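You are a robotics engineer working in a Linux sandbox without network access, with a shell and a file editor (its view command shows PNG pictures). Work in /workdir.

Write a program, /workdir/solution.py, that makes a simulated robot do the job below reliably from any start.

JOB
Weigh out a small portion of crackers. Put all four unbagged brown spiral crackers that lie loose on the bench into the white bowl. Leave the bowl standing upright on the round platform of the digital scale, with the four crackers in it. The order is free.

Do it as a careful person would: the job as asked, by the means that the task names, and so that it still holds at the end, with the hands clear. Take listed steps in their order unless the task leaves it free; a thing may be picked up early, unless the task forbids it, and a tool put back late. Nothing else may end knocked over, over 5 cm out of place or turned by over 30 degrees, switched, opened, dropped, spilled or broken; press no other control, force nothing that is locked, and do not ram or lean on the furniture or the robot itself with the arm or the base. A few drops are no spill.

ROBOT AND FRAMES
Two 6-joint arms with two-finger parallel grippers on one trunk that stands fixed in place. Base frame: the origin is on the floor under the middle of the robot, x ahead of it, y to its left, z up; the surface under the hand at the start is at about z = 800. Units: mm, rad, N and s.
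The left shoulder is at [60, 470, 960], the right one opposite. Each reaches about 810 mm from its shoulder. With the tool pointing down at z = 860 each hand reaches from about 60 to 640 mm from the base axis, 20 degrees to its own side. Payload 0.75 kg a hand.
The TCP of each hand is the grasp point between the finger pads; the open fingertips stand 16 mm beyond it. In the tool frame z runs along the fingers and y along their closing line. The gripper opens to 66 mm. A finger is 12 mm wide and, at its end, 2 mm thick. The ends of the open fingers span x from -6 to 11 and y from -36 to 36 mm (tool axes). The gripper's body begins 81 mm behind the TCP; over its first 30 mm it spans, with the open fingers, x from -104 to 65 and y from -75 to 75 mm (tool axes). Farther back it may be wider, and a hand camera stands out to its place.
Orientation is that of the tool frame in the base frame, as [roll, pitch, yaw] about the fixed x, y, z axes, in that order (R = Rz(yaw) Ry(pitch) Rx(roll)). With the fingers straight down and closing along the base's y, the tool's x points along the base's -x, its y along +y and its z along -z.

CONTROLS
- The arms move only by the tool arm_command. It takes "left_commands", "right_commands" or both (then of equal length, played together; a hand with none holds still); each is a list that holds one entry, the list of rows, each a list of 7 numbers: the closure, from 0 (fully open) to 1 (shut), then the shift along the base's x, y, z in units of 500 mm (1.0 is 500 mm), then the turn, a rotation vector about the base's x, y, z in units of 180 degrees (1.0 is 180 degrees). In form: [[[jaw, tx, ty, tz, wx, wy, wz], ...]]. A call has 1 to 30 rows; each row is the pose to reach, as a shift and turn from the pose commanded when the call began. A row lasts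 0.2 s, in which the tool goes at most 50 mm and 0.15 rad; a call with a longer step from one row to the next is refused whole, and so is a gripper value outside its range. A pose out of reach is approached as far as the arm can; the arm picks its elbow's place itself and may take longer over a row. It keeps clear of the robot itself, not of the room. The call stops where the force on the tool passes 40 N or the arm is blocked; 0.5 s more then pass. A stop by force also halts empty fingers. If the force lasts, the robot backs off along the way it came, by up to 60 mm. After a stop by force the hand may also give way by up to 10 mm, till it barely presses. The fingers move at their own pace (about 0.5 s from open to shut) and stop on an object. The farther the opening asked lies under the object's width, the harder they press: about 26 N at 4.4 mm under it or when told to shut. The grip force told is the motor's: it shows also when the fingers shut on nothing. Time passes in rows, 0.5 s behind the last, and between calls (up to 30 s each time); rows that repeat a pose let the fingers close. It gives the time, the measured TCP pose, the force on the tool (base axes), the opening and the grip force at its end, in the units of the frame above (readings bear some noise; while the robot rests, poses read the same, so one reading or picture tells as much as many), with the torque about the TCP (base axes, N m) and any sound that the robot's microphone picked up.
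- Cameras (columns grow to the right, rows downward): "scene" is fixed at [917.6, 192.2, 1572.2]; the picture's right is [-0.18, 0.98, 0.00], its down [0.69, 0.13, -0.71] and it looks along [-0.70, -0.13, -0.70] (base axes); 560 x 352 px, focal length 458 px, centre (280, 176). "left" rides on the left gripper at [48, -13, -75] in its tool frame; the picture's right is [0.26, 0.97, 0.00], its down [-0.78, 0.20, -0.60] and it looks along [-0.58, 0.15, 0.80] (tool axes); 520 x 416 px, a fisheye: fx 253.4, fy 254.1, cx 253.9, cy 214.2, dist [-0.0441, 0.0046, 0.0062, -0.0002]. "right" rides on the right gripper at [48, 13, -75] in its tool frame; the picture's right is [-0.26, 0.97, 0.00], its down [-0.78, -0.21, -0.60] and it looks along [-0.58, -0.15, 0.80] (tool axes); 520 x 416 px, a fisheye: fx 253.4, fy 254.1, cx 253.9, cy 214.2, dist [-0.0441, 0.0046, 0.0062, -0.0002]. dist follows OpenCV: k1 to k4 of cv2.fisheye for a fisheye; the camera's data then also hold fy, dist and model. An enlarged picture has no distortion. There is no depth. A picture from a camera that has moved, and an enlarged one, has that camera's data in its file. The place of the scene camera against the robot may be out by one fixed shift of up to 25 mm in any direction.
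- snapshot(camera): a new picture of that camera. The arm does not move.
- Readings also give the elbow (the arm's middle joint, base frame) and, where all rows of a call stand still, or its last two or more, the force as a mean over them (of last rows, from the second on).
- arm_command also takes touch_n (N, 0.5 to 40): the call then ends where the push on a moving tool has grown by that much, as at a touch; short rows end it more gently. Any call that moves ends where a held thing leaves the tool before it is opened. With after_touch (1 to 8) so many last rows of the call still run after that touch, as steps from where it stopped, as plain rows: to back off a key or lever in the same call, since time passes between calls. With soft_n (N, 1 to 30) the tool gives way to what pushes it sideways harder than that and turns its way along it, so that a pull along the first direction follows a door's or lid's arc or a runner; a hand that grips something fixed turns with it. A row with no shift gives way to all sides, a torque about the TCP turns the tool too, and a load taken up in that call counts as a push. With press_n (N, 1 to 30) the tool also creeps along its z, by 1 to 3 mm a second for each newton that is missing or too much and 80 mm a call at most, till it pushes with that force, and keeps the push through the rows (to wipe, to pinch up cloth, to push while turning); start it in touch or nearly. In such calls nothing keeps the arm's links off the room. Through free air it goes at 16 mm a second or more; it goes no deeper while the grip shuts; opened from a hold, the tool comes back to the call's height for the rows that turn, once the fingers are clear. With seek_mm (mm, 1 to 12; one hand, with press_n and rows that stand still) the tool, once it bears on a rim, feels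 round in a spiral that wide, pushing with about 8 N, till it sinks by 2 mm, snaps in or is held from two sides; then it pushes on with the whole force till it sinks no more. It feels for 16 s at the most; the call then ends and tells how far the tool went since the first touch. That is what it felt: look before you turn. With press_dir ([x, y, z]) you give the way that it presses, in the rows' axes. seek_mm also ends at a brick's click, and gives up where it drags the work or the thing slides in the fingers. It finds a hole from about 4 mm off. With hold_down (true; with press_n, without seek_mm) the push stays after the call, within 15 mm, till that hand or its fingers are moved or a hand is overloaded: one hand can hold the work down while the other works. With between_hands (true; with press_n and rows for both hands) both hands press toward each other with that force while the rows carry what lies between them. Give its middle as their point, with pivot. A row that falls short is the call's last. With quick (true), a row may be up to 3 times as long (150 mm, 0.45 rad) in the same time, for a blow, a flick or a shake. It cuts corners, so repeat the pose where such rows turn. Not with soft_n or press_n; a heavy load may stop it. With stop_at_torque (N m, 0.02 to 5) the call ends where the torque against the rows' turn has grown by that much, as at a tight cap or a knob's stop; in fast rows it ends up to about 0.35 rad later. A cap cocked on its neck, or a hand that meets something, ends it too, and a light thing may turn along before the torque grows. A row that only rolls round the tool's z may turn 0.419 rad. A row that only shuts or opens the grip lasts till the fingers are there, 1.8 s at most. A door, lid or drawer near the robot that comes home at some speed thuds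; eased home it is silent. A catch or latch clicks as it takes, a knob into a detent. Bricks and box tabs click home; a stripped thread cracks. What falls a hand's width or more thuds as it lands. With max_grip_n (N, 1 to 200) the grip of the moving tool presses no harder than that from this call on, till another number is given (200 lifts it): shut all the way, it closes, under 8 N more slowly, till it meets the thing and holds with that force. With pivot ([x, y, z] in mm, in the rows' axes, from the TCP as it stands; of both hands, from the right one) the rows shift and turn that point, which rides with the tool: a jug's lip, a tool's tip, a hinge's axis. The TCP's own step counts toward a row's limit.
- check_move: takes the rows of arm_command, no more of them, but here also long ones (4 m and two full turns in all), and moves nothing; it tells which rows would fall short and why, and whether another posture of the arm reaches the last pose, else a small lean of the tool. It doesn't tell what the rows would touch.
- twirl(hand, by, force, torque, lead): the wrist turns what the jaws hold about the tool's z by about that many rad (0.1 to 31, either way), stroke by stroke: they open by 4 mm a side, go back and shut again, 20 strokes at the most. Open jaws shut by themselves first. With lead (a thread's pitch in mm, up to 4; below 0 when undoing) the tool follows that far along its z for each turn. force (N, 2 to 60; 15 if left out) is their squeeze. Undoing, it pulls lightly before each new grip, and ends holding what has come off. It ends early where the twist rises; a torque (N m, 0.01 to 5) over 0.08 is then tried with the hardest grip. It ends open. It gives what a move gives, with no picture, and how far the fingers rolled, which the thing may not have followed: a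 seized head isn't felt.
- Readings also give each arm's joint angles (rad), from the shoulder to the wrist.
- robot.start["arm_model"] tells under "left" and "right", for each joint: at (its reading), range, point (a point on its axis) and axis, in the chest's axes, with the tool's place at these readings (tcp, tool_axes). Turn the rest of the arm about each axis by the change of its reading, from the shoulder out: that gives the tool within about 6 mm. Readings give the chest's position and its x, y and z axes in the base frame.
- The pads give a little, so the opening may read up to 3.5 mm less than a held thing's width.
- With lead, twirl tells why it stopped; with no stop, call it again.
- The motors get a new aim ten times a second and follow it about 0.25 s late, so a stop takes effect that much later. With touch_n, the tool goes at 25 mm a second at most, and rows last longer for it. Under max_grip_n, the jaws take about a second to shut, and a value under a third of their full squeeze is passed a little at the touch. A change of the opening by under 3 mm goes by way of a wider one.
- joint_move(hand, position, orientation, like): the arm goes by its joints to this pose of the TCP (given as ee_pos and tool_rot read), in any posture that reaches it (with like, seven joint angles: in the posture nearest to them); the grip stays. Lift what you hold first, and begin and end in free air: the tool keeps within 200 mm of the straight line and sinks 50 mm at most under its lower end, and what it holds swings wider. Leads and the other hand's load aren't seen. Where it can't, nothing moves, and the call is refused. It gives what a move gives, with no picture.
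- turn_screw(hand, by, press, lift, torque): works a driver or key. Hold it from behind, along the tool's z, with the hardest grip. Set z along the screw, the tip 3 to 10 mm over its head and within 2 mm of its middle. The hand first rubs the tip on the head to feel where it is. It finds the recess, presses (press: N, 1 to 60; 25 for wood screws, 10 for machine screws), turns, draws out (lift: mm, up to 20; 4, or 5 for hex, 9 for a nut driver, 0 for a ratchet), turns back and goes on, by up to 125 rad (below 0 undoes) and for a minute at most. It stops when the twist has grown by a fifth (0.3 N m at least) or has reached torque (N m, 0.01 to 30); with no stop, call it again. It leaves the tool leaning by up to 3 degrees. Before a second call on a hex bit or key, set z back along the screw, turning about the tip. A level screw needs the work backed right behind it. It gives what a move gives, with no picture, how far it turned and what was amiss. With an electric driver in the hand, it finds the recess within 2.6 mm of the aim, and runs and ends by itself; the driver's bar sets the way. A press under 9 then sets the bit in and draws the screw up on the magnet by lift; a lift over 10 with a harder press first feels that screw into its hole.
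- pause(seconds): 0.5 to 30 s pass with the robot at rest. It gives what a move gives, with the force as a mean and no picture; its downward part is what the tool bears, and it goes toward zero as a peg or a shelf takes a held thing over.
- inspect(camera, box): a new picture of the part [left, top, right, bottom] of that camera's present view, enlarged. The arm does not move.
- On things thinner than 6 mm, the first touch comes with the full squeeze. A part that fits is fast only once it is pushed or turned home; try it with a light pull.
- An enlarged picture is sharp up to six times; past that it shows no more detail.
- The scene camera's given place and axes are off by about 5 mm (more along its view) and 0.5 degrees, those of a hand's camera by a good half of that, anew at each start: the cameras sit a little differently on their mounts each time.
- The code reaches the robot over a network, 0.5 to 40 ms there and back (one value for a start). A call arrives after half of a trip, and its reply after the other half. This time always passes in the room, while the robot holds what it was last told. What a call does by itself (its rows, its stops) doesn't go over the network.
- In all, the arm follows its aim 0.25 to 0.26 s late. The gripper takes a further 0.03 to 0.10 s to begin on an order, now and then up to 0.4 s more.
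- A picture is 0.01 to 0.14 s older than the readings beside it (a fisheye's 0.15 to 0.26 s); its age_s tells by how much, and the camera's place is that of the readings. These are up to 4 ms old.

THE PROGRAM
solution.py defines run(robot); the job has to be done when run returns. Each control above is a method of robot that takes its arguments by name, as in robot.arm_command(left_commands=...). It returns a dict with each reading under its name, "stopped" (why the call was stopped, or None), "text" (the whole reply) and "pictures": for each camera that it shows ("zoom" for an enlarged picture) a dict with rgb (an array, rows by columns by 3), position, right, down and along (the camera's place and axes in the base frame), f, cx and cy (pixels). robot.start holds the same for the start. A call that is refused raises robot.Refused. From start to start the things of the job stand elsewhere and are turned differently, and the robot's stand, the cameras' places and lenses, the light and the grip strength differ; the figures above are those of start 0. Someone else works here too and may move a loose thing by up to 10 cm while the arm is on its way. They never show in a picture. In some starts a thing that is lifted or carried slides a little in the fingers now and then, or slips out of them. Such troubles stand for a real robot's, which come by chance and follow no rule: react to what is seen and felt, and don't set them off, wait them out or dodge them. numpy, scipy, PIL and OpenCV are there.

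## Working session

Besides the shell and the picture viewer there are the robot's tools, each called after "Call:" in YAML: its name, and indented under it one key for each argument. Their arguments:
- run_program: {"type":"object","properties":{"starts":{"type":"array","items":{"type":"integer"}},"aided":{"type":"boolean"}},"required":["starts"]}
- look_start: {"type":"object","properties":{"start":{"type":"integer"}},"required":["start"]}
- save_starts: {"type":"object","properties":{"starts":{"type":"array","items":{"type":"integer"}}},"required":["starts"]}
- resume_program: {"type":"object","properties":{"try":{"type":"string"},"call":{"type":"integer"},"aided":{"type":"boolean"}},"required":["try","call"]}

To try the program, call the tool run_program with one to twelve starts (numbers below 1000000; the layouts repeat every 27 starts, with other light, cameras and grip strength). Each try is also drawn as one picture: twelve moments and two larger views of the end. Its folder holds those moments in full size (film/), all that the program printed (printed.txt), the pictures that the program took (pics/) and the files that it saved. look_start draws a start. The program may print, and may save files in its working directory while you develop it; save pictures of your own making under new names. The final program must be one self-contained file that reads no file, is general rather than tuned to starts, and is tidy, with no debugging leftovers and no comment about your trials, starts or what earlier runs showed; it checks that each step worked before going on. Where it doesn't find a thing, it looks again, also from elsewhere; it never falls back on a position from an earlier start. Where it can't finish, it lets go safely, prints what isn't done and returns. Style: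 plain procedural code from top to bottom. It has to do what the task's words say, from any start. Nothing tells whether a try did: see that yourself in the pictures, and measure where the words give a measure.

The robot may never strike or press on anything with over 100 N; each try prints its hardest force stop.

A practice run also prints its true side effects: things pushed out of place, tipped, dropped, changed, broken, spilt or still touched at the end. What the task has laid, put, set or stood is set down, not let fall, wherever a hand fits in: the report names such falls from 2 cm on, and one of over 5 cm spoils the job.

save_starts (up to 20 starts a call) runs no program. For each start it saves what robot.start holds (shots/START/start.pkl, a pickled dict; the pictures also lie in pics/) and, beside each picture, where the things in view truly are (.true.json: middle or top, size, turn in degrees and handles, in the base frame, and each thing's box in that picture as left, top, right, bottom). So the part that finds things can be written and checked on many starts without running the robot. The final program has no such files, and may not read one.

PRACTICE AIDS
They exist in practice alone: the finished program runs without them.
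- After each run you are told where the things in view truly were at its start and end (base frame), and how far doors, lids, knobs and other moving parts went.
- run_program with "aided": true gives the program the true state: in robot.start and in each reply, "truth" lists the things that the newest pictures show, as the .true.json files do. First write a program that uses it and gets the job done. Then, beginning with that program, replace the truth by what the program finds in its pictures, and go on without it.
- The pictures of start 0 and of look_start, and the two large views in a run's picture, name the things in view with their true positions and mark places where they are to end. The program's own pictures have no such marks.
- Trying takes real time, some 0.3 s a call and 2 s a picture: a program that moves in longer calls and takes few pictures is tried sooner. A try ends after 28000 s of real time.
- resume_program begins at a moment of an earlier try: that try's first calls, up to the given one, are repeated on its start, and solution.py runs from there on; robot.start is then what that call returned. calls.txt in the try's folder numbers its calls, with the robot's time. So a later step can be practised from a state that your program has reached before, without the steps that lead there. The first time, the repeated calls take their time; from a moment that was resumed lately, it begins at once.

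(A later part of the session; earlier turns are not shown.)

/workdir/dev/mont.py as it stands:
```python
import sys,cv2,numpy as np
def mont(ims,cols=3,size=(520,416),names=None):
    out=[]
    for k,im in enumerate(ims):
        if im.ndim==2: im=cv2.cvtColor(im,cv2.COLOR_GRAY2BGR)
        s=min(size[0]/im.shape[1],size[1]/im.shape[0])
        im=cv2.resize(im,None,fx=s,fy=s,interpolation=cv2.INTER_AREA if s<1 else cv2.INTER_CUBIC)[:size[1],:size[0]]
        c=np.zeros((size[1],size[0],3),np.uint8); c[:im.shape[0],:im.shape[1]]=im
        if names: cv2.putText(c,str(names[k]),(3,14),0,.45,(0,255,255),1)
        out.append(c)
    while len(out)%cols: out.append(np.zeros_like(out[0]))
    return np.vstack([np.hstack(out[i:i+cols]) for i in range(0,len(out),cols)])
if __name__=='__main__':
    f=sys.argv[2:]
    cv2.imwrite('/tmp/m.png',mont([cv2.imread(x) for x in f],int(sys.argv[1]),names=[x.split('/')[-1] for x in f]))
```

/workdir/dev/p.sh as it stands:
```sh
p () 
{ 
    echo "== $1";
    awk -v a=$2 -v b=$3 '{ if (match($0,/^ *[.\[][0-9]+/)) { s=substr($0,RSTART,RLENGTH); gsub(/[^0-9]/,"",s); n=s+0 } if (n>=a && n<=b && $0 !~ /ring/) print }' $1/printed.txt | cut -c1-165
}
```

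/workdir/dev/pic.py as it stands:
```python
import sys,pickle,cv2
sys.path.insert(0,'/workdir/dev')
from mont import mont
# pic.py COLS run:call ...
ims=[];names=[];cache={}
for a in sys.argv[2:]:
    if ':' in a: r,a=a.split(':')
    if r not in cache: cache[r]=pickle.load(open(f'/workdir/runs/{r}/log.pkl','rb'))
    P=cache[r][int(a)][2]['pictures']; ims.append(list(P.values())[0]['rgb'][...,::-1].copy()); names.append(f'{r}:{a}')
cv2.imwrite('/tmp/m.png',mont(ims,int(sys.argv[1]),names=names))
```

Call:
resume_program:
  try: "031_start106"
  call: 171
  aided: true

```text
start 106: the program ran to its end; ended at 232 s after 11 calls; force stops 0; side effects: weighing bowl is still touched; picture: runs/035_start106/film.png
truly, at the start (base frame, mm): spiral cracker middle [450.0, -125.0, 802.0], turned 100.0 degrees; weighing bowl middle [265.0, -74.0, 828.0], turned 4.0 degrees; spiral cracker middle [271.0, -300.0, 803.0], turned 58.0 degrees; spiral cracker middle [295.0, -200.0, 803.0], turned -149.0 degrees; spiral cracker middle [427.0, 239.0, 803.0], turned 2.0 degrees; round scale platform middle [430.0, 120.0, 831.0], turned -90.0 degrees; power key middle [330.0, 101.0, 826.0], slid to -0.0 (shut 0.0, open 2.0); tare key middle [330.0, 78.0, 826.0], slid to -0.0 (shut 0.0, open 2.0); digital scale middle [400.0, 120.0, 814.0], turned -90.0 degrees; bucket lid middle [422.0, -522.0, 981.0], turned -90.0 degrees; see-through lid middle [513.0, -341.0, 806.0], turned -42.0 degrees; round flowered jar middle [419.0, -518.0, 886.0], turned 110.0 degrees; cracker crumb middle [595.0, -276.0, 803.0], turned -90.0 degrees; label bowl middle [623.0, 193.0, 822.0], turned -90.0 degrees; zip bag bundle middle [647.0, -159.0, 806.0], turned -91.0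 degrees; snack label middle [627.0, 191.0, 810.0], turned -112.0 degrees
truly, at the end (base frame, mm): spiral cracker middle [340.0, 1.0, 802.0], turned 150.0 degrees; weighing bowl middle [426.0, 113.0, 886.0], turned 10.0 degrees; spiral cracker middle [428.0, 110.0, 868.0], turned 33.0 degrees; spiral cracker middle [424.0, 96.0, 863.0], turned -177.0 degrees; spiral cracker middle [438.0, 108.0, 874.0], turned -31.0 degrees; round scale platform middle [430.0, 120.0, 831.0], turned -90.0 degrees; digital scale middle [400.0, 120.0, 814.0], turned -90.0 degrees; power key middle [330.0, 101.0, 826.0], slid to -0.0 (shut 0.0, open 2.0); tare key middle [330.0, 78.0, 826.0], slid to -0.0 (shut 0.0, open 2.0); bucket lid middle [422.0, -522.0, 981.0], turned -90.0 degrees; label bowl middle [623.0, 193.0, 822.0], turned -90.0 degrees; snack label middle [627.0, 191.0, 810.0], turned -112.0 degrees; round flowered jar middle [419.0, -518.0, 886.0], turned 110.0 degrees; cheese stick bag middle [552.0, 384.0, 813.0], turned 132.0 degrees; tape dispenser middle [673.0, 94.0, 822.0], turned -86.0 degrees; tape roll middle [688.0, 95.0, 833.0], turned to 0.0 degrees (shut 0.0, open 360.0)
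truly, parts that move: power key slides from 0 (shut) to 2 (open) mm: -0 at the start, -0 to -0 on the way, -0 at the end; tare key slides from 0 (shut) to 2 (open) mm: -0 at the start, -0 to -0 on the way, -0 at the end; tape roll turns from 0 (shut) to 360 (open) degrees: 0 at the start, 0 to 0 on the way, 0 at the end
171 [('spiral', [340, 1, 802], 0), ('weighi', [263, -70, 828], 0), ('spiral', [266, -67, 812], 0), ('spiral', [262, -69, 807], 0), ('spiral', [267, -77, 817], 7)]
225.0 [253.3, -4.0, 845.6] 2.0 33.5 None []
172 [('spiral', [340, 1, 802], 0), ('weighi', [256, -71, 829], 2), ('spiral', [260, -66, 813], 2), ('spiral', [253, -71, 808], 2), ('spiral', [263, -77, 818], 6)]
 None None None None []
173 [('spiral', [340, 1, 802], 0), ('weighi', [256, -71, 829], 2), ('spiral', [260, -66, 813], 2), ('spiral', [253, -71, 808], 2), ('spiral', [263, -77, 818], 6)]
227.5 [252.3, -3.8, 881.6] 2.0 13.1 None []
174 [('spiral', [340, 1, 802], 0), ('weighi', [254, -70, 857], 5), ('spiral', [254, -73, 840], 2), ('spiral', [247, -85, 834], 5), ('spiral', [263, -77, 845], 16)]
228.9 [253.2, -6.1, 901.9] 2.0 14.2 None []
175 [('spiral', [340, 1, 802], 0), ('weighi', [255, -73, 880], 4), ('spiral', [255, -76, 862], 2), ('spiral', [248, -89, 857], 4), ('spiral', [264, -81, 868], 14)]
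232.5 [406.6, 175.8, 910.7] 2.0 13.6 None []
176 [('spiral', [340, 1, 802], 0), ('weighi', [426, 113, 886], 2), ('spiral', [428, 110, 868], 4), ('spiral', [424, 96, 863], 2), ('spiral', [438, 108, 874], 13)]
```

```bash
cd /workdir/runs; . ../dev/p.sh; p 031_start105 236 243 | cut -c1-150 | grep -v "ring\|look "; cd ../dev; python3 pic.py 2 031_start105:237 241
```

```text
== 031_start105
    .236 l true [366.1 -38.4 950.2] [-15.9  -6.9 -58.4] lag [-0.3  2.3 -2.2] [-0.2  1.3  0.2] F [-14.7  23.1  -6. ] gap 66.0 0.1
   things bowl [440.7 162.8 836. ] plat [434.1 168.1 836. ] loose [394.6 -81.4 802.5] [2604]
   cracker (array([394.6, -81.4, 802.5]), 2604)
   grasp [393.9 -77.6 816.1] [  -2.1   -5.3 -202. ] inf 61
   slide [394.5 -81.2 823.4] [-14.7  -8.9 -58.8] 6.3 [-46.7  76.9   0. ]
[237 t=305.8] slide_cracker left [394.6 -81.4 802.5] [394.5 -81.2 823.4  -0.3  -0.2  -1. ] [-46.7  76.9   0. ]
    .238 l true [380.8 -55.7 895.9] [-14.4  -7.3 -58.7] lag [-1.3  5.6 -3.8] [0.3 1.6 0.1] F [-14.2  23.   -2.5] gap 66.0 0.0
   watch True [440.7 162.8 836. ]
    .240 l true [385.4 -66.6 876.2] [-14.7  -9.  -58.8] lag [-1.8  6.4 -3.6] [0.3 1.6 0.1] F [-14.3  25.1  -1. ] gap 13.8 0.1
   cracker (array([376.9, -79. , 802.5]), 1376)
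Setback: the cracker isn't under the hand
[241 t=309.0] recover
[241 t=309.0] let_go left 22
    .242 l true [385.9 -68.3 877.2] [-14.8  -9.  -58.8] lag [-1.4  5.4 -3.5] [0.2 1.5 0.1] F [-12.5  21.5  -0.6] gap 35.7 0.1
    .243 l true [370.  -42.4 951.4] [-13.5  -7.3 -58.7] lag [ -0.6  -0.2 -20.7] [1.2 1.8 0.1] F [ 15.2 -27.1   3. ] gap 35.7 0.1
```

View /tmp/m.png

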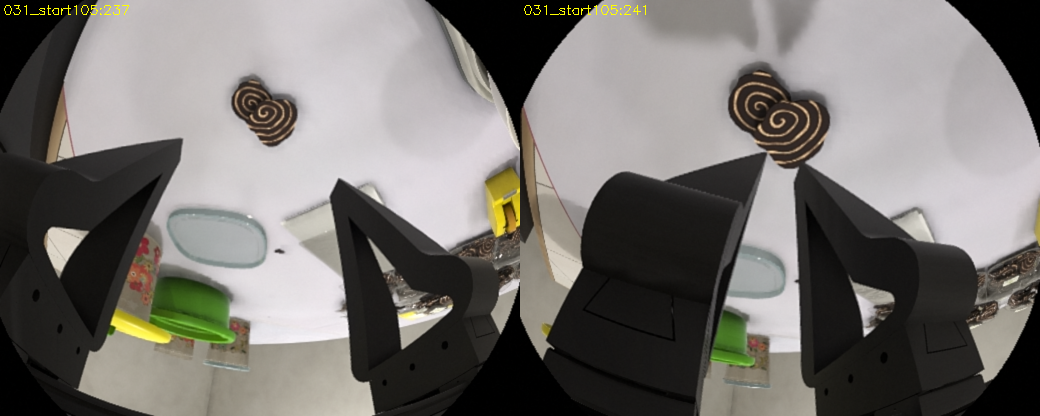

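```bash
cd /workdir/dev; ls; cat build.sh; wc -l p*.py; cat p1_head.py p2_vision.py
```

```text
ba.pkl
ba.py
bowlprof.py
build.sh
common.py
core.py
ds.py
e30.py
e31.py
ed.py
fing.py
jm.py
mkreplay.py
mont.py
p.sh
p1_head.py
p2_vision.py
p3_pose.py
p4_motion.old
p4_motion.py
p5_job.old
p5_job.py
p9_dev.py
pic.py
pnp.py
rep.py
sb.sh
t2.py
t_ag2.py
t_agree.py
t_align.py
t_edge.py
t_f.py
t_fp.py
t_held.py
t_jerk.py
t_lag.py
t_moved.py
t_pad.py
t_pad2.py
t_pad3.py
t_plan.py
t_q.py
t_q2.py
t_q3.py
t_q4.py
t_q5.py
t_reach.py
t_reach2.py
t_ring.py
t_sc.py
t_see.py
t_tau.py
t_tip.py
t_tip2.py
t_touch.py
t_vis.py
t_x1.py
t_x2.py
t_x2b.py
t_x4.py
t_x4b.py
t_x5.py
t_x6.py
t_x8.py
tex.py
x1.py
x2.py
x3.py
x4.py
x5.py
x6.py
x7.py
x8.py
xp.py
cd /workdir/dev; cat p1_head.py p2_vision.py p3_pose.py p4_motion.py p5_job.py > core.py
if [ "$1" = final ]; then cp core.py ../solution.py; else cat core.py $2 p9_dev.py > ../solution.py; fi
python3 -m py_compile ../solution.py
   42 p1_head.py
  178 p2_vision.py
  244 p3_pose.py
  193 p4_motion.py
  607 p5_job.py
   59 p9_dev.py
   10 pic.py
   40 pnp.py
 1373 total
"""Puts the four loose spiral crackers into the white bowl and stands the bowl on the scale.

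Lengths are in mm and angles in rad, in the base frame. A pose is [x, y, z, lean_x, lean_y, yaw]:
the tool points down, is turned by yaw about the vertical and is then leant by that rotation vector.
The dict w holds the robot, its latest readings and all that has been seen.
"""
import cv2
import numpy as np
from scipy import ndimage, signal, sparse
from scipy.spatial.transform import Rotation

# The things.
BENCH = 800.0
STOCK_DEPTH = 380.0  # the bagged stock lies farther than this from the bench's near edge
CRACKERS = 4
CRACKER_HEIGHT = 5.0
BOWL_RADIUS, BOWL_HEIGHT, BOWL_FLOOR = 67.5, 57.0, 6.0
BOWL_WALL = ([3, 12, 25, 40, 57], [42, 52, 60, 65, 68])  # heights, outer radii
PINCH_HEIGHT, WALL_SLOPE, RIM_GAP = 35.0, 0.2, 30.0  # how the fingers take the bowl's wall
PLATFORM_RADIUS, PLATFORM_TOP, SCALE_TOP = 58.5, BENCH + 36, BENCH + 29
CENTRED = 18.0  # within this of the platform's middle, the bowl's whole foot is on it
SCALE_KEYS = np.array([[100.0, 19.0], [100.0, 42.0]])  # red, blue; from the platform's middle
JAR_RADIUS, LID_RADIUS, LID_LEVEL = 88.0, 130.0, BENCH + 172

# The robot.
SIDE = {"left": 1, "right": -1}
OTHER = {"left": "right", "right": "left"}
SHOULDER = {hand: np.array([60.0, 470.0 * side, 960.0]) for hand, side in SIDE.items()}
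LINK, WRIST, REACH = 303.0, 200.0, 588.0  # at full stretch the joints' friction reads as a blow
TIP, OPEN = 16.0, 66.0
PAD = 4.5  # the middle of a fingertip, along the tool's x
TIP_CORNER, CORNERS_APART = np.array([8.4, 0, TIP]), 65.5  # the open tips' corners next to the camera
LIGHT_GRIP, FULL_GRIP = 3, 200  # N; with the light grip the fingers also shut slowly
GRASP_LEAN = -0.05  # a cracker's edge is so low that only nearly upright fingers catch it
BESIDE_FINGERS = 1.1  # at this bearing from a hand's yaw its camera sees past the fingers
SLIDING_GAP = 14.0  # both fingertips fit on top of a cracker
DOWN = Rotation.from_euler("xyz", [np.pi, 0, np.pi])
HIGH = BENCH + 265  # at this height the fingers pass over everything
EASY, HARD = 3.0, 12.0  # costs of a step: no better way is looked for below the one, any way above the other
WORK_AREA = ((120, -780), (720, 780))


# ---------------------------------------------------------------- pictures

def camera_axes(pic):
    return np.column_stack([pic["right"], pic["down"], pic["along"]])


def fisheye_gain(pic, angle):
    return 1 + sum(k * angle ** (2 * i + 2) for i, k in enumerate(pic["dist"]))


def project(pic, points):
    """Pixel indices (column, row) of points."""
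    q = (np.asarray(points, float) - pic["position"]) @ camera_axes(pic)
    if pic.get("model") == "fisheye":
        off = np.hypot(q[..., 0], q[..., 1]) + 1e-9
        angle = np.minimum(np.arctan2(off, q[..., 2]), 2.0)
        gain = angle * fisheye_gain(pic, angle) / off
    else:
        gain = 1 / np.maximum(q[..., 2], 1.0)
    focal = np.array([pic["f"], pic.get("fy", pic["f"])])
    return q[..., :2] * gain[..., None] * focal + [pic["cx"] - 0.5, pic["cy"] - 0.5]


def fisheye_rays(pic, pixels):
    xy = (pixels - [pic["cx"] - 0.5, pic["cy"] - 0.5]) / [pic["f"], pic["fy"]]
    off = np.linalg.norm(xy, axis=1) + 1e-9
    angle = off
    for _ in range(6):
        angle = off / fisheye_gain(pic, angle)
    return np.column_stack([xy * (np.sin(angle) / off)[:, None], np.cos(angle)]) @ camera_axes(pic).T


def at_level(eye, points, z):
    """Where the lines of sight from eye through points meet the level z."""
    ray = points - eye
    return eye + ray * ((z - eye[..., 2:]) / ray[..., 2:])


def disc(radius):
    return cv2.getStructuringElement(cv2.MORPH_ELLIPSE, (2 * int(radius) + 1,) * 2)


def top_view(pic, z, step, area=WORK_AREA):
    """The picture laid on the level z: its colours, where it shows anything, and each cell's place."""
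    x, y = (np.arange(low, high, step) for low, high in zip(*area))
    places = np.stack(np.broadcast_arrays(x[:, None], y[None, :], float(z)), -1)
    pixels = project(pic, places).astype(np.float32)
    clear = pic.get("clear", np.ones(pic["rgb"].shape[:2], np.uint8))
    seen = cv2.remap(clear, pixels, None, cv2.INTER_NEAREST) > 0
    eye = pic["position"]
    seen &= np.hypot(x[:, None] - eye[0], y[None, :] - eye[1]) < 3 * (eye[2] - z)
    colours = cv2.remap(pic["rgb"].astype(np.float32), pixels, None, cv2.INTER_LINEAR,
                        borderMode=cv2.BORDER_REPLICATE)
    return colours / bench_white(pic), seen, places


def bench_white(pic):
    """The colour of the pale surfaces that fill the brighter part of a picture."""
    colours = pic["rgb"][::4, ::4].reshape(-1, 3).astype(np.float32)
    light = colours.min(1)
    return np.maximum(np.median(colours[light >= np.percentile(light, 75)], axis=0), 1)


def find_crackers(pic):
    """Dark, cracker-sized patches with tan stripes on a pale ground, as if they lay on the bench."""
    colours, seen, places = top_view(pic, BENCH + CRACKER_HEIGHT / 2, 1.0)
    colours = cv2.GaussianBlur(colours, (0, 0), 0.6)
    grey = colours[..., 1:].mean(2)
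    plain = cv2.morphologyEx(grey, cv2.MORPH_OPEN, disc(3))
    shade = cv2.morphologyEx(plain, cv2.MORPH_CLOSE, disc(4))
    masks = [shade < level for level in (0.45, 0.35, 0.55, 0.28)]
    # At the bench's edge only its tint parts a cracker from the dark floor.
    tint = cv2.GaussianBlur((colours[..., 0] - 1.25 * colours[..., 2]) * masks[0], (0, 0), 3)
    masks.append(cv2.morphologyEx((masks[0] & (tint > 0)).astype(np.uint8), cv2.MORPH_OPEN, disc(8)) > 0)
    candidates = [patch for mask in masks for patch in patches(ndimage.binary_fill_holes(mask & seen))]
    found = []
    for halved, box, patch in sorted(candidates, key=lambda candidate: candidate[0]):
        area, core = patch.sum(), ndimage.distance_transform_edt(patch) > 4
        beyond = ndimage.distance_transform_edt(~patch)
        if core.sum() < 0.45 * area or not seen[box][beyond < 2].all():
            continue
        red, green, blue = colours[box][core].mean(0)
        brown = red > 1.15 * blue and max(0.6 * red, 0.95 * blue) < green < 0.96 * red
        one_hue = np.std(np.diff(colours[box][core], axis=1), axis=0).max() < 0.07
        striped = (grey[box] - plain[box])[core].mean() > 0.012
        ground = np.percentile(colours[box][(beyond > 3) & (beyond < 8)].min(1), 40)
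        stands_out = ground > max(0.42, 2.2 * np.median(plain[box][core]))
        points = places[box][patch]
        new = all(np.linalg.norm(points.mean(0) - other["middle"]) > 22 for other in found)
        if brown and one_hue and striped and stands_out and new:
            found.append({"middle": points.mean(0), "points": points, "whole": 1300 < area < 2350 and not halved})
    return found


def patches(mask):
    """Patches shaped like a cracker, or halves of such as two would make: whether halved, box and patch."""
    _, labels, stats, _ = cv2.connectedComponentsWithStats(mask.astype(np.uint8))
    found = []
    for label, (left, top, columns, rows, area) in enumerate(stats):
        if not 700 < area < 4800 or min(left, top, mask.shape[1] - left - columns, mask.shape[0] - top - rows) < 8:
            continue
        box = np.s_[top - 8:top + rows + 8, left - 8:left + columns + 8]
        patch = labels[box] == label
        offsets = np.moveaxis(np.indices(patch.shape), 0, 2) - np.argwhere(patch).mean(0)
        spread, axes = np.linalg.eigh(np.cov(offsets[patch].T))
        width, length = 4 * np.sqrt(np.abs(spread))
        if 22 < width < 66 and length < 74 and area < 2800:
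            found.append((False, box, patch))
        elif 22 < width < 66 and length < 135 and area > 2500:
            found += [(True, box, patch & (side * offsets @ axes[:, 1] > 0)) for side in (1, -1)]
    return found


def find_ring(pic, radius, z, near=None, within=0.0, avoid=None):
    """The best level circle with a white inside: the share of it that shows as an edge, and its middle."""
    step = 2.0
    area = WORK_AREA if near is None else (near[:2] - within - radius - 8, near[:2] + within + radius + 8)
    colours, seen, places = top_view(pic, z, step, area)
    smooth = np.log(cv2.GaussianBlur(colours, (0, 0), 0.6) + 0.05)
    light = smooth.mean(2)
    tint = 3 * cv2.GaussianBlur(smooth[..., 1] - smooth[..., 2], (0, 0), 0.8)
    slopes = [gx + 1j * gy for gx, gy in (np.gradient(light), np.gradient(tint))]
    edges = seen * sum(g * g for g in slopes) / (sum(abs(g) ** 2 for g in slopes) + 0.012 ** 2)
    red, green, blue = np.moveaxis(colours, 2, 0)
    white = seen & (blue > 0.45) & (colours.min(2) > 0.72 * colours.max(2)) & (red > 0.96 * blue)
    span = np.arange(-int(radius / step) - 3, int(radius / step) + 4) * step
    offset = span[:, None] + 1j * span[None, :]
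    ring = np.exp(-0.5 * ((abs(offset) - radius) / 1.3) ** 2)
    band = (abs(offset) < radius - 3) & (abs(offset) > radius - 14)
    score = sum(signal.fftconvolve(abs(edges) * np.exp(1j * k * np.angle(edges)),
                                   ring * np.exp(-2j * k * np.angle(offset)), "same").real
                for k in (1, 3)) / (2 * ring.sum())
    score /= np.maximum(signal.fftconvolve(seen, ring / ring.sum(), "same"), 0.7)
    score[signal.fftconvolve(white - 0.7 * seen, band, "same") <= 0] = 0
    if near is not None:
        score[np.linalg.norm(places[..., :2] - near[:2], axis=2) > within] = 0
    if avoid is not None:
        score[np.linalg.norm(places[..., :2] - avoid[:2], axis=2) < 90] = 0
    row, column = np.unravel_index(score.argmax(), score.shape)
    peak = np.s_[max(row - 1, 0):row + 2, max(column - 1, 0):column + 2]
    weights = np.maximum(score[peak] - 0.7 * score.max(), 1e-9)
    return score.max(), np.average(places[peak].reshape(-1, 3), axis=0, weights=weights.ravel())


def find_red_key(pic, platform):
    """How red the reddest key-sized spot round the platform is, and the way to the scale's panel."""
    colours, seen, places = top_view(pic, SCALE_TOP, 2.0, (platform[:2] - 130, platform[:2] + 130))
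    offset = places[..., :2] - platform[:2]
    around = abs(np.linalg.norm(offset, axis=2) - np.linalg.norm(SCALE_KEYS[0])) < 9
    red = cv2.blur((colours[..., 0] - colours[..., 1]) * seen, (7, 7)) * around
    x, y = offset[np.unravel_index(red.argmax(), red.shape)]
    return red.max(), np.arctan2(y, x) - np.arctan2(SCALE_KEYS[0, 1], SCALE_KEYS[0, 0])


def find_jar(pics):
    """The middle of the wide yellow lid on the tall jar, by the votes of all pictures, or None."""
    step, votes = 5.0, 0
    for pic in pics:
        colours, seen, places = top_view(pic, LID_LEVEL, step)
        red, green, blue = np.moveaxis(colours, 2, 0)
        yellow = (blue < 0.6 * green) & (red > 0.8 * green) & (green > 0.75 * red)
        votes = votes + (seen & (colours.max(2) > 0.35)) * np.where(yellow, 1.0, -1.0)
    lid = disc(LID_RADIUS / step)
    score = signal.fftconvolve(votes, lid / lid.sum(), "same")
    return places[score > 0.97 * score.max()].mean(0) if score.max() > 0.15 else None


def find_bench_edge(pics):
    """The x at which the wooden rim along the bench's near edge begins, or None."""
    wood = shown = 0
    for pic in pics:
        colours, seen, places = top_view(pic, BENCH, 3.0, ((100, -400), (420, 400)))
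        red, green, blue = np.moveaxis(colours, 2, 0)
        wood = wood + (seen & (red > 0.35) & (red > 1.08 * green) & (green > 1.12 * blue)).sum(1)
        shown = shown + seen.sum(1)
    share = ndimage.uniform_filter1d(wood / (shown + 50), 7)
    return places[share.argmax(), 0, 0] - 12 if share.max() > 0.15 else None
```

```bash
cd /workdir/dev; cat p3_pose.py p4_motion.py
```

```text
# ---------------------------------------------------------------- poses

def wrap(angle):
    return (angle + np.pi) % (2 * np.pi) - np.pi


def direction(angle):
    return np.stack([np.cos(angle), np.sin(angle), np.zeros_like(angle)], -1)


def apart(a, b):
    """Distance as seen from above."""
    return np.linalg.norm(a[..., :2] - b[..., :2], axis=-1)


def bearing(hand, point):
    return np.arctan2(point[..., 1] - SHOULDER[hand][1], point[..., 0] - SHOULDER[hand][0])


def rotation(pose):
    return (Rotation.from_rotvec(pose[..., 3:] * [1, 1, 0])
            * Rotation.from_rotvec(pose[..., 3:] * [0, 0, 1]) * DOWN)


def as_pose(hand, position, turn):
    axis = np.cross([0, 0, -1], turn.apply([0, 0, 1]))
    sine = np.clip(np.linalg.norm(axis), 1e-9, 1)
    lean = axis * np.arcsin(sine) / sine
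    yaw = (Rotation.from_rotvec(-lean) * turn * DOWN.inv()).as_rotvec()[2]
    ahead = bearing(hand, position)
    return np.r_[position, lean[:2], ahead + wrap(yaw - ahead)]


def shifted(pose, shift):
    pose = pose.copy()
    pose[..., :3] += shift
    return pose


def backed(pose, distance):
    """The pose drawn back along the fingers."""
    return shifted(pose, rotation(pose).apply([0, 0, -distance]))


def swung(hand, pose, angle):
    """The pose after the shoulder alone has raised the arm by this angle."""
    turn = Rotation.from_rotvec(angle * direction(bearing(hand, backed(pose, WRIST)) - np.pi / 2))
    return as_pose(hand, SHOULDER[hand] + turn.apply(pose[:3] - SHOULDER[hand]), turn * rotation(pose))


def tip_poses(points, yaws, leans, towards):
    """Poses with the fingertips at the points, the fingers leaning so far towards these bearings."""
    poses = np.zeros((len(yaws), 6))
    poses[:, :3] = points
    poses[:, 3:] = np.column_stack([leans * np.sin(towards), -leans * np.cos(towards), yaws])
    return backed(poses, TIP)


def standing_poses(points, yaws, leans):
    """Poses in which both fingertips stand on the points' level, with the points midway between them."""
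    lift = PAD * np.sin(leans) + 6 * abs(np.sin(leans))
    return tip_poses(points + PAD * direction(yaws) + np.outer(lift, [0, 0, 1]), yaws, leans, yaws)


def combinations(*values):
    return [grid.ravel() for grid in np.meshgrid(*values)]


# ---------------------------------------------------------------- where the hands truly are
# The readings are off by some degrees and millimetres. Each hand picture has an unknown error (turn
# about the TCP, shift); the errors are fitted so that the pictures agree with each other and with the
# bench, under the belief that similar postures have similar errors.

def read_pose(w, hand):
    turn = Rotation.from_euler("xyz", w["read"][hand + "_tool_rot"])
    return as_pose(hand, np.array(w["read"][hand + "_ee_pos"], float), turn)


def posture(w, hand):
    """The joint angles, and how errors of the joints, of the whole hand and of its camera move the view."""
    model, angles = w["robot"].start["arm_model"][hand], np.array(w["read"][hand + "_joint angles"])
    turn, origin, points, axes = np.eye(3), np.array(w["read"]["chest position"], float), [], []
    for axis, point, change in zip(np.array(model["axis"]), np.array(model["point"]), angles - model["at"]):
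        if axis.any():
            points.append(origin + turn @ point)
            axes.append(turn @ axis)
            joint = Rotation.from_rotvec(axis * change).as_matrix()
            origin, turn = origin + turn @ (point - joint @ point), turn @ joint
    pose = read_pose(w, hand)
    joints = np.hstack([axes, np.cross(axes, pose[:3] - points)]).T
    effects = np.hstack([joints, np.eye(6), np.kron(np.eye(2), rotation(pose).as_matrix())])
    return {"side": SIDE[hand], "angles": angles, "effects": effects, "tcp": pose[:3], "order": w["looks"]}


def error_covariance(first, second, with_mount=True):
    def pair(key):
        return np.array([p[key] for p in first])[:, None] - np.array([p[key] for p in second])[None]

    def variances(joints, turn, shift, mount_turn=0.0, mount_shift=0.0):
        rest = np.repeat([np.radians(turn), shift, np.radians(mount_turn), mount_shift], 3)
        return np.r_[np.radians(joints), rest] ** 2

    unlike = (pair("angles") ** 2).sum(2, keepdims=True)
    fixed = variances([1.5, 0.7, 1.0, 3.0, 2.5, 1.5], 0.8, 1.5, 0.3 * with_mount, 0.7 * with_mount)
    slow = variances([0.2, 0.2, 0.2, 0.6, 0.6, 0.4], 0.7, 1.0) * np.exp(-unlike / 2)
    play = variances([0.1, 0.07, 0.07, 0.3, 0.2, 0.2], 0.3, 0.5) * np.exp(-unlike / 0.2)
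    total = (fixed + slow + play * 0.7 ** abs(pair("order"))[..., None]) * (pair("side") == 0)[..., None]
    blocks = np.einsum("aik,abk,bjk->aibj", [p["effects"] for p in first], total,
                       [p["effects"] for p in second], optimize=True)
    return blocks.reshape(6 * len(first), 6 * len(second))


def pose_error(w, hand, with_mount):
    if not w["views"]:
        return np.zeros(6)
    return error_covariance([posture(w, hand)], w["views"], with_mount) @ w["weights"]


def true_pose(w, hand):
    pose, error = read_pose(w, hand), pose_error(w, hand, False)
    return as_pose(hand, pose[:3] + error[3:], Rotation.from_rotvec(error[:3]) * rotation(pose))


def camera_shift(pose, pic):
    """How far a hand camera sits from its given place, by where it shows the open fingertips, or None."""
    x, y = np.meshgrid(np.arange(-8, 20, 0.2), np.arange(22, 46, 0.2), indexing="ij")
    axes = rotation(pose).as_matrix()
    light = (pic["rgb"] / bench_white(pic)).max(2).astype(np.float32)
    corners = []
    for side in (1, -1):
        places = np.stack([x, side * y, np.full_like(x, TIP)], -1)
        pixels = project(pic, pose[:3] + places @ axes.T).astype(np.float32)
        along, across = np.gradient(cv2.GaussianBlur(cv2.remap(light, pixels, None, cv2.INTER_LINEAR), (0, 0), 2))
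        score = (ndimage.uniform_filter1d(along, 15, axis=1, origin=-7).clip(0)
                 * ndimage.uniform_filter1d(-across, 41, axis=0, origin=20).clip(0))
        corners.append(places.reshape(-1, 3)[score.argmax()])
    eye, span = (pic["position"] - pose[:3]) @ axes, corners[0] - corners[1]
    if abs(span[0]) > 2:
        return None
    return TIP_CORNER - (np.mean(corners, axis=0) - eye) * CORNERS_APART / span[1] - eye


def on_its_mount(w, hand, pic):
    """A hand picture with its camera where the pictures so far put it against the fingers."""
    pose, shifts = read_pose(w, hand), w["camera_shifts"][hand]
    shift = camera_shift(pose, pic) if w["read"][hand + "_finger_gap"] > OPEN - 0.3 else None
    if shift is not None:
        shifts.append(shift)
    return dict(pic, position=pic["position"] + rotation(pose).apply(np.median(shifts or [np.zeros(3)], axis=0)))


def corrected(pic, error):
    """The picture with its camera moved from where it was read by this error."""
    read, turn = pic["as_read"], Rotation.from_rotvec(error[:3]).as_matrix()
    return dict(pic, position=pic["tcp"] + error[3:] + turn @ (read["position"] - pic["tcp"]),
                **{name: turn @ read[name] for name in ("right", "down", "along")})


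def clear_matches(codes, others):
    """The pairs of features that are each other's best match by far."""
    forth, back = ({(best.queryIdx, best.trainIdx) for best, second in cv2.BFMatcher().knnMatch(a, b, k=2)
                    if best.distance < 0.75 * second.distance} for a, b in ((codes, others), (others, codes)))
    return sorted((i, j) for i, j in forth if (j, i) in back)


def add_view(w, hand, pic):
    """Links a picture to earlier ones by shared features and by the crackers on the bench."""
    mask = cv2.erode(pic["clear"], disc(4))
    keys, codes = cv2.SIFT_create(600, contrastThreshold=0.02, edgeThreshold=5).detectAndCompute(
        cv2.cvtColor(pic["rgb"], cv2.COLOR_RGB2GRAY), mask)
    if len(keys) < 10:
        return
    error = pose_error(w, hand, True)
    guess = corrected(pic, error)
    marks = [c["middle"] for c in loose_crackers(w, guess) if c["whole"] and c["middle"][2] < BENCH + 5]
    to_read = camera_axes(pic) @ camera_axes(guess).T
    view = dict(posture(w, hand), eye=pic["position"], along=pic["along"], codes=codes,
                rays=fisheye_rays(pic, np.array([key.pt for key in keys]) - 0.25),
                marks=[(mark, to_read @ (mark - guess["position"])) for mark in marks])
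    views, new = w["views"], len(w["views"])
    unlike = [np.linalg.norm(v["eye"] - view["eye"]) + 150 * np.linalg.norm(v["along"] - view["along"])
              for v in views]
    for old in np.argsort(unlike)[:8]:
        if np.linalg.norm(views[old]["eye"] - view["eye"]) > 20:
            w["features"] += [[old, new, *views[old]["rays"][i], *view["rays"][j]]
                              for i, j in clear_matches(views[old]["codes"], codes)]
        w["marks"] += [[old, new, *old_ray, *ray] for old_mark, old_ray in views[old]["marks"]
                       for mark, ray in view["marks"] if apart(old_mark, mark) < 30]
    pic["view"] = new
    w["errors"] = np.vstack([w["errors"], error])
    views.append(view)
    fit_errors(w)


def feature_misfit(eyes, rays):
    """By how many pixels two lines of sight miss each other."""
    normals = [np.cross(eyes[1] - eyes[0], ray) for ray in rays]
    size = np.sqrt(sum((n ** 2).sum(1, keepdims=True) for n in normals)) + 1e-9
    return 250 * (normals[0] * rays[1]).sum(1, keepdims=True) / size


def mark_misfit(eyes, rays):
    """How far apart two lines of sight to one cracker meet the bench, against what is to be expected."""
    hits = [at_level(eye, eye + ray, BENCH + CRACKER_HEIGHT / 2) for eye, ray in zip(eyes, rays)]
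    slant = sum(np.linalg.norm(ray, axis=1, keepdims=True) / abs(ray[:, 2:]) for ray in rays)
    return (hits[0] - hits[1])[:, :2] / (0.7 * slant)


def fit_errors(w):
    views, errors = w["views"], w["errors"]
    tcps, eyes = (np.array([view[key] for view in views]) for key in ("tcp", "eye"))
    unit = np.array([0.004] * 3 + [1.0] * 3)
    belief = np.linalg.inv(error_covariance(views, views) + np.diag(np.tile((0.15 * unit) ** 2, len(views))))
    prior = belief.copy()
    for first in np.unique([view["side"] for view in views], return_index=True)[1]:
        prior[6 * first + 3:6 * first + 6, 6 * first + 3:6 * first + 6] += np.eye(3) / 4.5 ** 2

    def misfits(misfit, links, nudge):
        ends = [links[:, k].astype(int) for k in (0, 1)]
        moved = [errors + nudge[:6], errors + nudge[6:]]
        turns = [Rotation.from_rotvec(error[:, :3]) for error in moved]
        return misfit([(tcps + moved[k][:, 3:] + turns[k].apply(eyes - tcps))[ends[k]] for k in (0, 1)],
                      [np.einsum("nij,nj->ni", turns[k].as_matrix()[ends[k]], links[:, 2 + 3 * k:5 + 3 * k])
                       for k in (0, 1)])

    kinds = [(misfit, np.array(w[key])) for misfit, key in ((feature_misfit, "features"), (mark_misfit, "marks"))
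             if w[key]]
    for tolerance in (10, 5, 2.5, 1.5, 1.2, 1.2):
        matrix, vector = prior.copy(), prior @ errors.ravel()
        for misfit, links in kinds:
            miss = misfits(misfit, links, np.zeros(12))
            slopes = np.stack([(misfits(misfit, links, nudge) - miss) / nudge.sum()
                               for nudge in np.diag(np.tile(0.01 * unit, 2))], -1)
            trust = 1.2 / tolerance / (1 + (miss ** 2).sum(1, keepdims=True) / (2 * tolerance ** 2))
            columns = (6 * links[:, :2, None].astype(int) + np.arange(6)).reshape(-1, 1, 12)
            system = sparse.csr_matrix(((slopes * trust[..., None]).ravel(),
                                        np.broadcast_to(columns, slopes.shape).ravel(),
                                        12 * np.arange(miss.size + 1)), shape=(miss.size, errors.size))
            matrix += (system.T @ system).toarray()
            vector += system.T @ (miss * trust).ravel()
        errors -= np.linalg.solve(matrix, vector).reshape(-1, 6)
    w["weights"] = belief @ errors.ravel()


# ---------------------------------------------------------------- room and reach

def finger_points(gap, side):
    """Points on the edges of one finger, in the tool frame."""
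    return np.array([[x, side * (gap / 2 + out), z] for z in np.linspace(TIP, -81, 13)
                     for grown in [min((TIP - z) / 58, 1)]
                     for x in (-3 - 14 * grown, PAD, 11 + 15 * grown) for out in (0, 3 + 22 * grown)])


def wrist_and_elbow(hand, poses):
    wrist = backed(poses, WRIST)[:, :3]
    span = wrist - SHOULDER[hand]
    length = np.linalg.norm(span, axis=1)
    rise = np.arcsin(span[:, 2] / length) + np.arccos(np.minimum(length / (2 * LINK), 1))
    upper = direction(bearing(hand, wrist)) * np.cos(rise)[:, None] + np.outer(np.sin(rise), [0, 0, 1])
    return wrist, SHOULDER[hand] + LINK * upper


def reachable(hand, poses):
    wrist, elbow = wrist_and_elbow(hand, poses)
    straight = ((wrist - elbow) * (poses[:, :3] - wrist)).sum(1) / (LINK * WRIST)
    return ((np.linalg.norm(wrist - SHOULDER[hand], axis=1) < REACH) & (apart(wrist, SHOULDER[hand]) > 165)
            & (straight < 0.9) & (abs(poses[:, 5] - bearing(hand, wrist)) < 2.3))


def raised(hand, pose, z):
    """The pose lifted to z, and drawn in as far as the arm's length asks."""
    pose = shifted(pose, [0, 0, max(z - pose[2], 0)])
    wrist = backed(pose, WRIST)[:3]
    limit = np.sqrt(REACH ** 2 - (wrist[2] - SHOULDER[hand][2]) ** 2)
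    return shifted(pose, -direction(bearing(hand, wrist)) * max(apart(wrist, SHOULDER[hand]) - limit, 0))


def outside(*excesses):
    """Signed distance to a shape, from how far a point lies beyond each of its bounds."""
    excess = np.stack(np.broadcast_arrays(*excesses))
    return np.linalg.norm(np.maximum(excess, 0), axis=0) + np.minimum(excess.max(0), 0)


def on_scale(w, points):
    """Points in the scale's own axes: from the platform's middle towards the panel, and across."""
    return (points - w["platform"]) @ direction(w["panel"] + np.array([0, np.pi / 2])).T


def beside_scale(w, points):
    local = on_scale(w, points)
    return outside(abs(local[..., 0] - 30) - 85, abs(local[..., 1]) - 52) - 10


def room(w, hand, poses, gap, bowl="solid", crackers=()):
    """For each pose, the least distance from hand and forearm to the things, less a margin for each."""
    body = ([[x, y, -93, 16] for x in (-17, 17) for y in np.linspace(-62, 62, 7)]
            + [[-77, 0, -112, 36], [48, -13 * SIDE[hand], -82, 17]] + [[0, 0, z, 42] for z in (-135, -165, -200)])
    fingers = np.vstack([finger_points(gap, side) for side in (1, -1)])
    local = np.vstack([fingers, np.array(body)[:, :3]])
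    wrist, elbow = wrist_and_elbow(hand, poses)
    forearm = wrist[:, None] + np.linspace(0.15, 1, 6)[:, None] * (elbow - wrist)[:, None]
    points = np.einsum("nij,kj->nki", rotation(poses).as_matrix(), local) + poses[:, None, :3]
    points = np.concatenate([points, forearm], 1)
    radii = np.r_[np.zeros(len(fingers)), np.array(body)[:, 3], np.full(6, 40)]
    z = points[..., 2]
    gaps = [np.full(z.shape, 200.0)]
    if w["jar"] is not None:
        out = apart(points, w["jar"])
        gaps += [outside(out - LID_RADIUS, abs(z - LID_LEVEL - 5) - 20) - 18,
                 outside(out - JAR_RADIUS, z - LID_LEVEL) - 8]
    if w["platform"] is not None:
        gaps += [outside(beside_scale(w, points) - 2, z - SCALE_TOP),
                 outside(apart(points, w["platform"]) - PLATFORM_RADIUS - 2, z - PLATFORM_TOP)]
        gaps += [outside(apart(on_scale(w, points), key) - 16, z - SCALE_TOP - 12) for key in SCALE_KEYS]
    if w["bowl"] is not None and bowl != "held":
        out = apart(points, w["bowl"]) - np.interp(z - w["bowl"][2], *BOWL_WALL)
        gaps.append(outside(out if bowl == "solid" else abs(out + 1.5) - 1.5, z - w["bowl"][2] - BOWL_HEIGHT) - 4)
    gaps += [outside(apart(points, middle) - 27, z - middle[2] - 15) for middle in crackers]
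    return (np.min(gaps, axis=0) - radii).min(1)


def pose_costs(w, hand, poses, backs, gap, **things):
    """How cramped each pose and the way to it along the fingers is; infinite where it can't be done."""
    usable = np.all([reachable(hand, backed(poses, back)) for back in backs], axis=0)
    costs = np.full(len(poses), np.inf)
    if usable.any():
        least = np.min([room(w, hand, backed(poses[usable], back), gap, **things) for back in backs], axis=0)
        costs[usable] = np.where(least > -3, (np.maximum(12 - least, 0) / 4) ** 2, np.inf)
    return costs + 0.3 * (poses[:, 5] - bearing(hand, poses)) ** 2


# ---------------------------------------------------------------- moving

def send(w, hand, poses, **options):
    """Plays poses as rows. Raises RuntimeError if the call is stopped."""
    w["active"], start = hand, w["aim"][hand]
    rows = np.column_stack([np.full(len(poses), 1 - w["gap"][hand] / OPEN), (poses[:, :3] - start[:3]) / 500,
                            (rotation(poses) * rotation(start).inv()).as_rotvec() / np.pi])
    w["read"] = w["robot"].arm_command(**{hand + "_commands": [rows.tolist()]}, **options)
    if w["read"]["stopped"]:
        w["aim"][hand] = read_pose(w, hand)
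        raise RuntimeError(w["read"]["stopped"])
    w["aim"][hand] = poses[-1]


def drive(w, hand, changes, stride):
    """Changes the commanded pose, by way of one change or several, easing in and out, by about stride mm a row."""
    changes = np.vstack([np.zeros(6), changes])
    lengths = np.cumsum([0] + [max(np.linalg.norm(step[:3]) / stride, (np.linalg.norm(step[3:5]) + abs(step[5])) / 0.1)
                               for step in np.diff(changes, axis=0)])
    count = int(np.ceil(max(lengths[-1], 1)))
    share = np.arange(1, count + 1) / count
    share = np.r_[share - 0.4 * np.sin(2 * np.pi * share) / (2 * np.pi), 1]
    poses = w["aim"][hand] + np.column_stack([np.interp(share * lengths[-1], lengths, part) for part in changes.T])
    for first in range(0, len(poses), 20):
        send(w, hand, poses[first:first + 20])


def move(w, hand, goal, stride=32.0):
    """Goes to a pose, to within the joints' lag."""
    drive(w, hand, goal + read_pose(w, hand) - true_pose(w, hand) - w["aim"][hand], stride)


def home_in(w, hand, goal, stride=12.0):
    """Goes by what is still missing, which takes the lag out once the joints keep their direction."""
    drive(w, hand, goal - true_pose(w, hand), stride)


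def rise(w, hand, z, stride):
    """Lifts the hand till it truly is at this height."""
    goal = raised(hand, true_pose(w, hand), z)
    for _ in range(4):
        if true_pose(w, hand)[2] < z - 4:
            home_in(w, hand, goal, stride)


def travel(w, hand, goal, stride=32.0):
    """Goes to a pose by the lowest route that has room."""
    here = true_pose(w, hand)
    routes = [[goal]]
    for z in np.linspace(max(here[2], goal[2]), max(here[2], goal[2], HIGH), 4):
        up, over = raised(hand, here, z), raised(hand, goal, z)
        middle = (up[:3] + over[:3]) / 2
        turning = [raised(hand, np.r_[middle, end[3:]], z) for end in (up, over)]
        routes += [[up, over, goal], [up, *turning, over, goal]]
    gap = w["read"][hand + "_finger_gap"]
    enough = min(room(w, hand, np.array([here, goal]), gap).min() - 1, 15)
    least = [room(w, hand, np.vstack([np.linspace(a, b, 20) for a, b in zip([here] + route, route)]), gap).min()
             for route in routes]
    for pose in routes[np.argmax(np.minimum(least, enough))]:
        if not np.allclose(pose, here, rtol=0, atol=[3, 3, 3, 0.02, 0.02, 0.02]):
            move(w, hand, pose, stride)
            here = pose


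def settle(w, hand, pose, **options):
    """Commands a pose close by and rests there; returns the upward force read on the hand."""
    send(w, hand, np.tile(pose, (3, 1)), **options)
    return w["read"].get(hand + "_mean force", w["read"][hand + "_wrist_force"])[2]


def set_gap(w, hand, gap, grip=FULL_GRIP):
    w["gap"][hand] = min(gap, OPEN)
    settle(w, hand, w["aim"][hand], max_grip_n=grip)
    return w["read"][hand + "_finger_gap"]


def touch_down(w, hand, goal):
    """Sinks on to a pose till the hand stops following; returns the pose at which it is borne."""
    for height in (15, 8):
        home_in(w, hand, shifted(goal, [0, 0, height]), 5.0)
    lags, frictions = [read_pose(w, hand)[2] - w["aim"][hand][2]], []
    while true_pose(w, hand)[2] > goal[2] - 14 and len(lags) < 45:
        force = settle(w, hand, shifted(w["aim"][hand], [0, 0, -1.5]))
        lags.append(read_pose(w, hand)[2] - w["aim"][hand][2])
        friction = max(np.median(frictions), 5.5) if frictions else 8.5
        if lags[-1] - min(lags[-4:]) > 1.2 and force > friction + 3.5:
            return true_pose(w, hand)
        if lags[-1] - lags[-2] < 0.4:
            frictions.append(force)
    raise RuntimeError("the hand met nothing on its way down")


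def ease_off(w, hand, wanted):
    """Lets the shoulder take the arm's weight back till the force reads as wanted, without lifting the hand."""
    level, force = read_pose(w, hand)[2], settle(w, hand, w["aim"][hand])
    for _ in range(6):
        if force > wanted + 1.5 and read_pose(w, hand)[2] < level + 0.4:
            force = settle(w, hand, swung(hand, w["aim"][hand], min(0.0016 * (force - wanted), 0.02)))


def park(w, hand):
    rest = np.array([250, 420 * SIDE[hand], HIGH + 15, 0, 0, -0.2 * SIDE[hand]])
    if np.linalg.norm((true_pose(w, hand) - rest)[:3]) > 40:
        travel(w, hand, rest)
```

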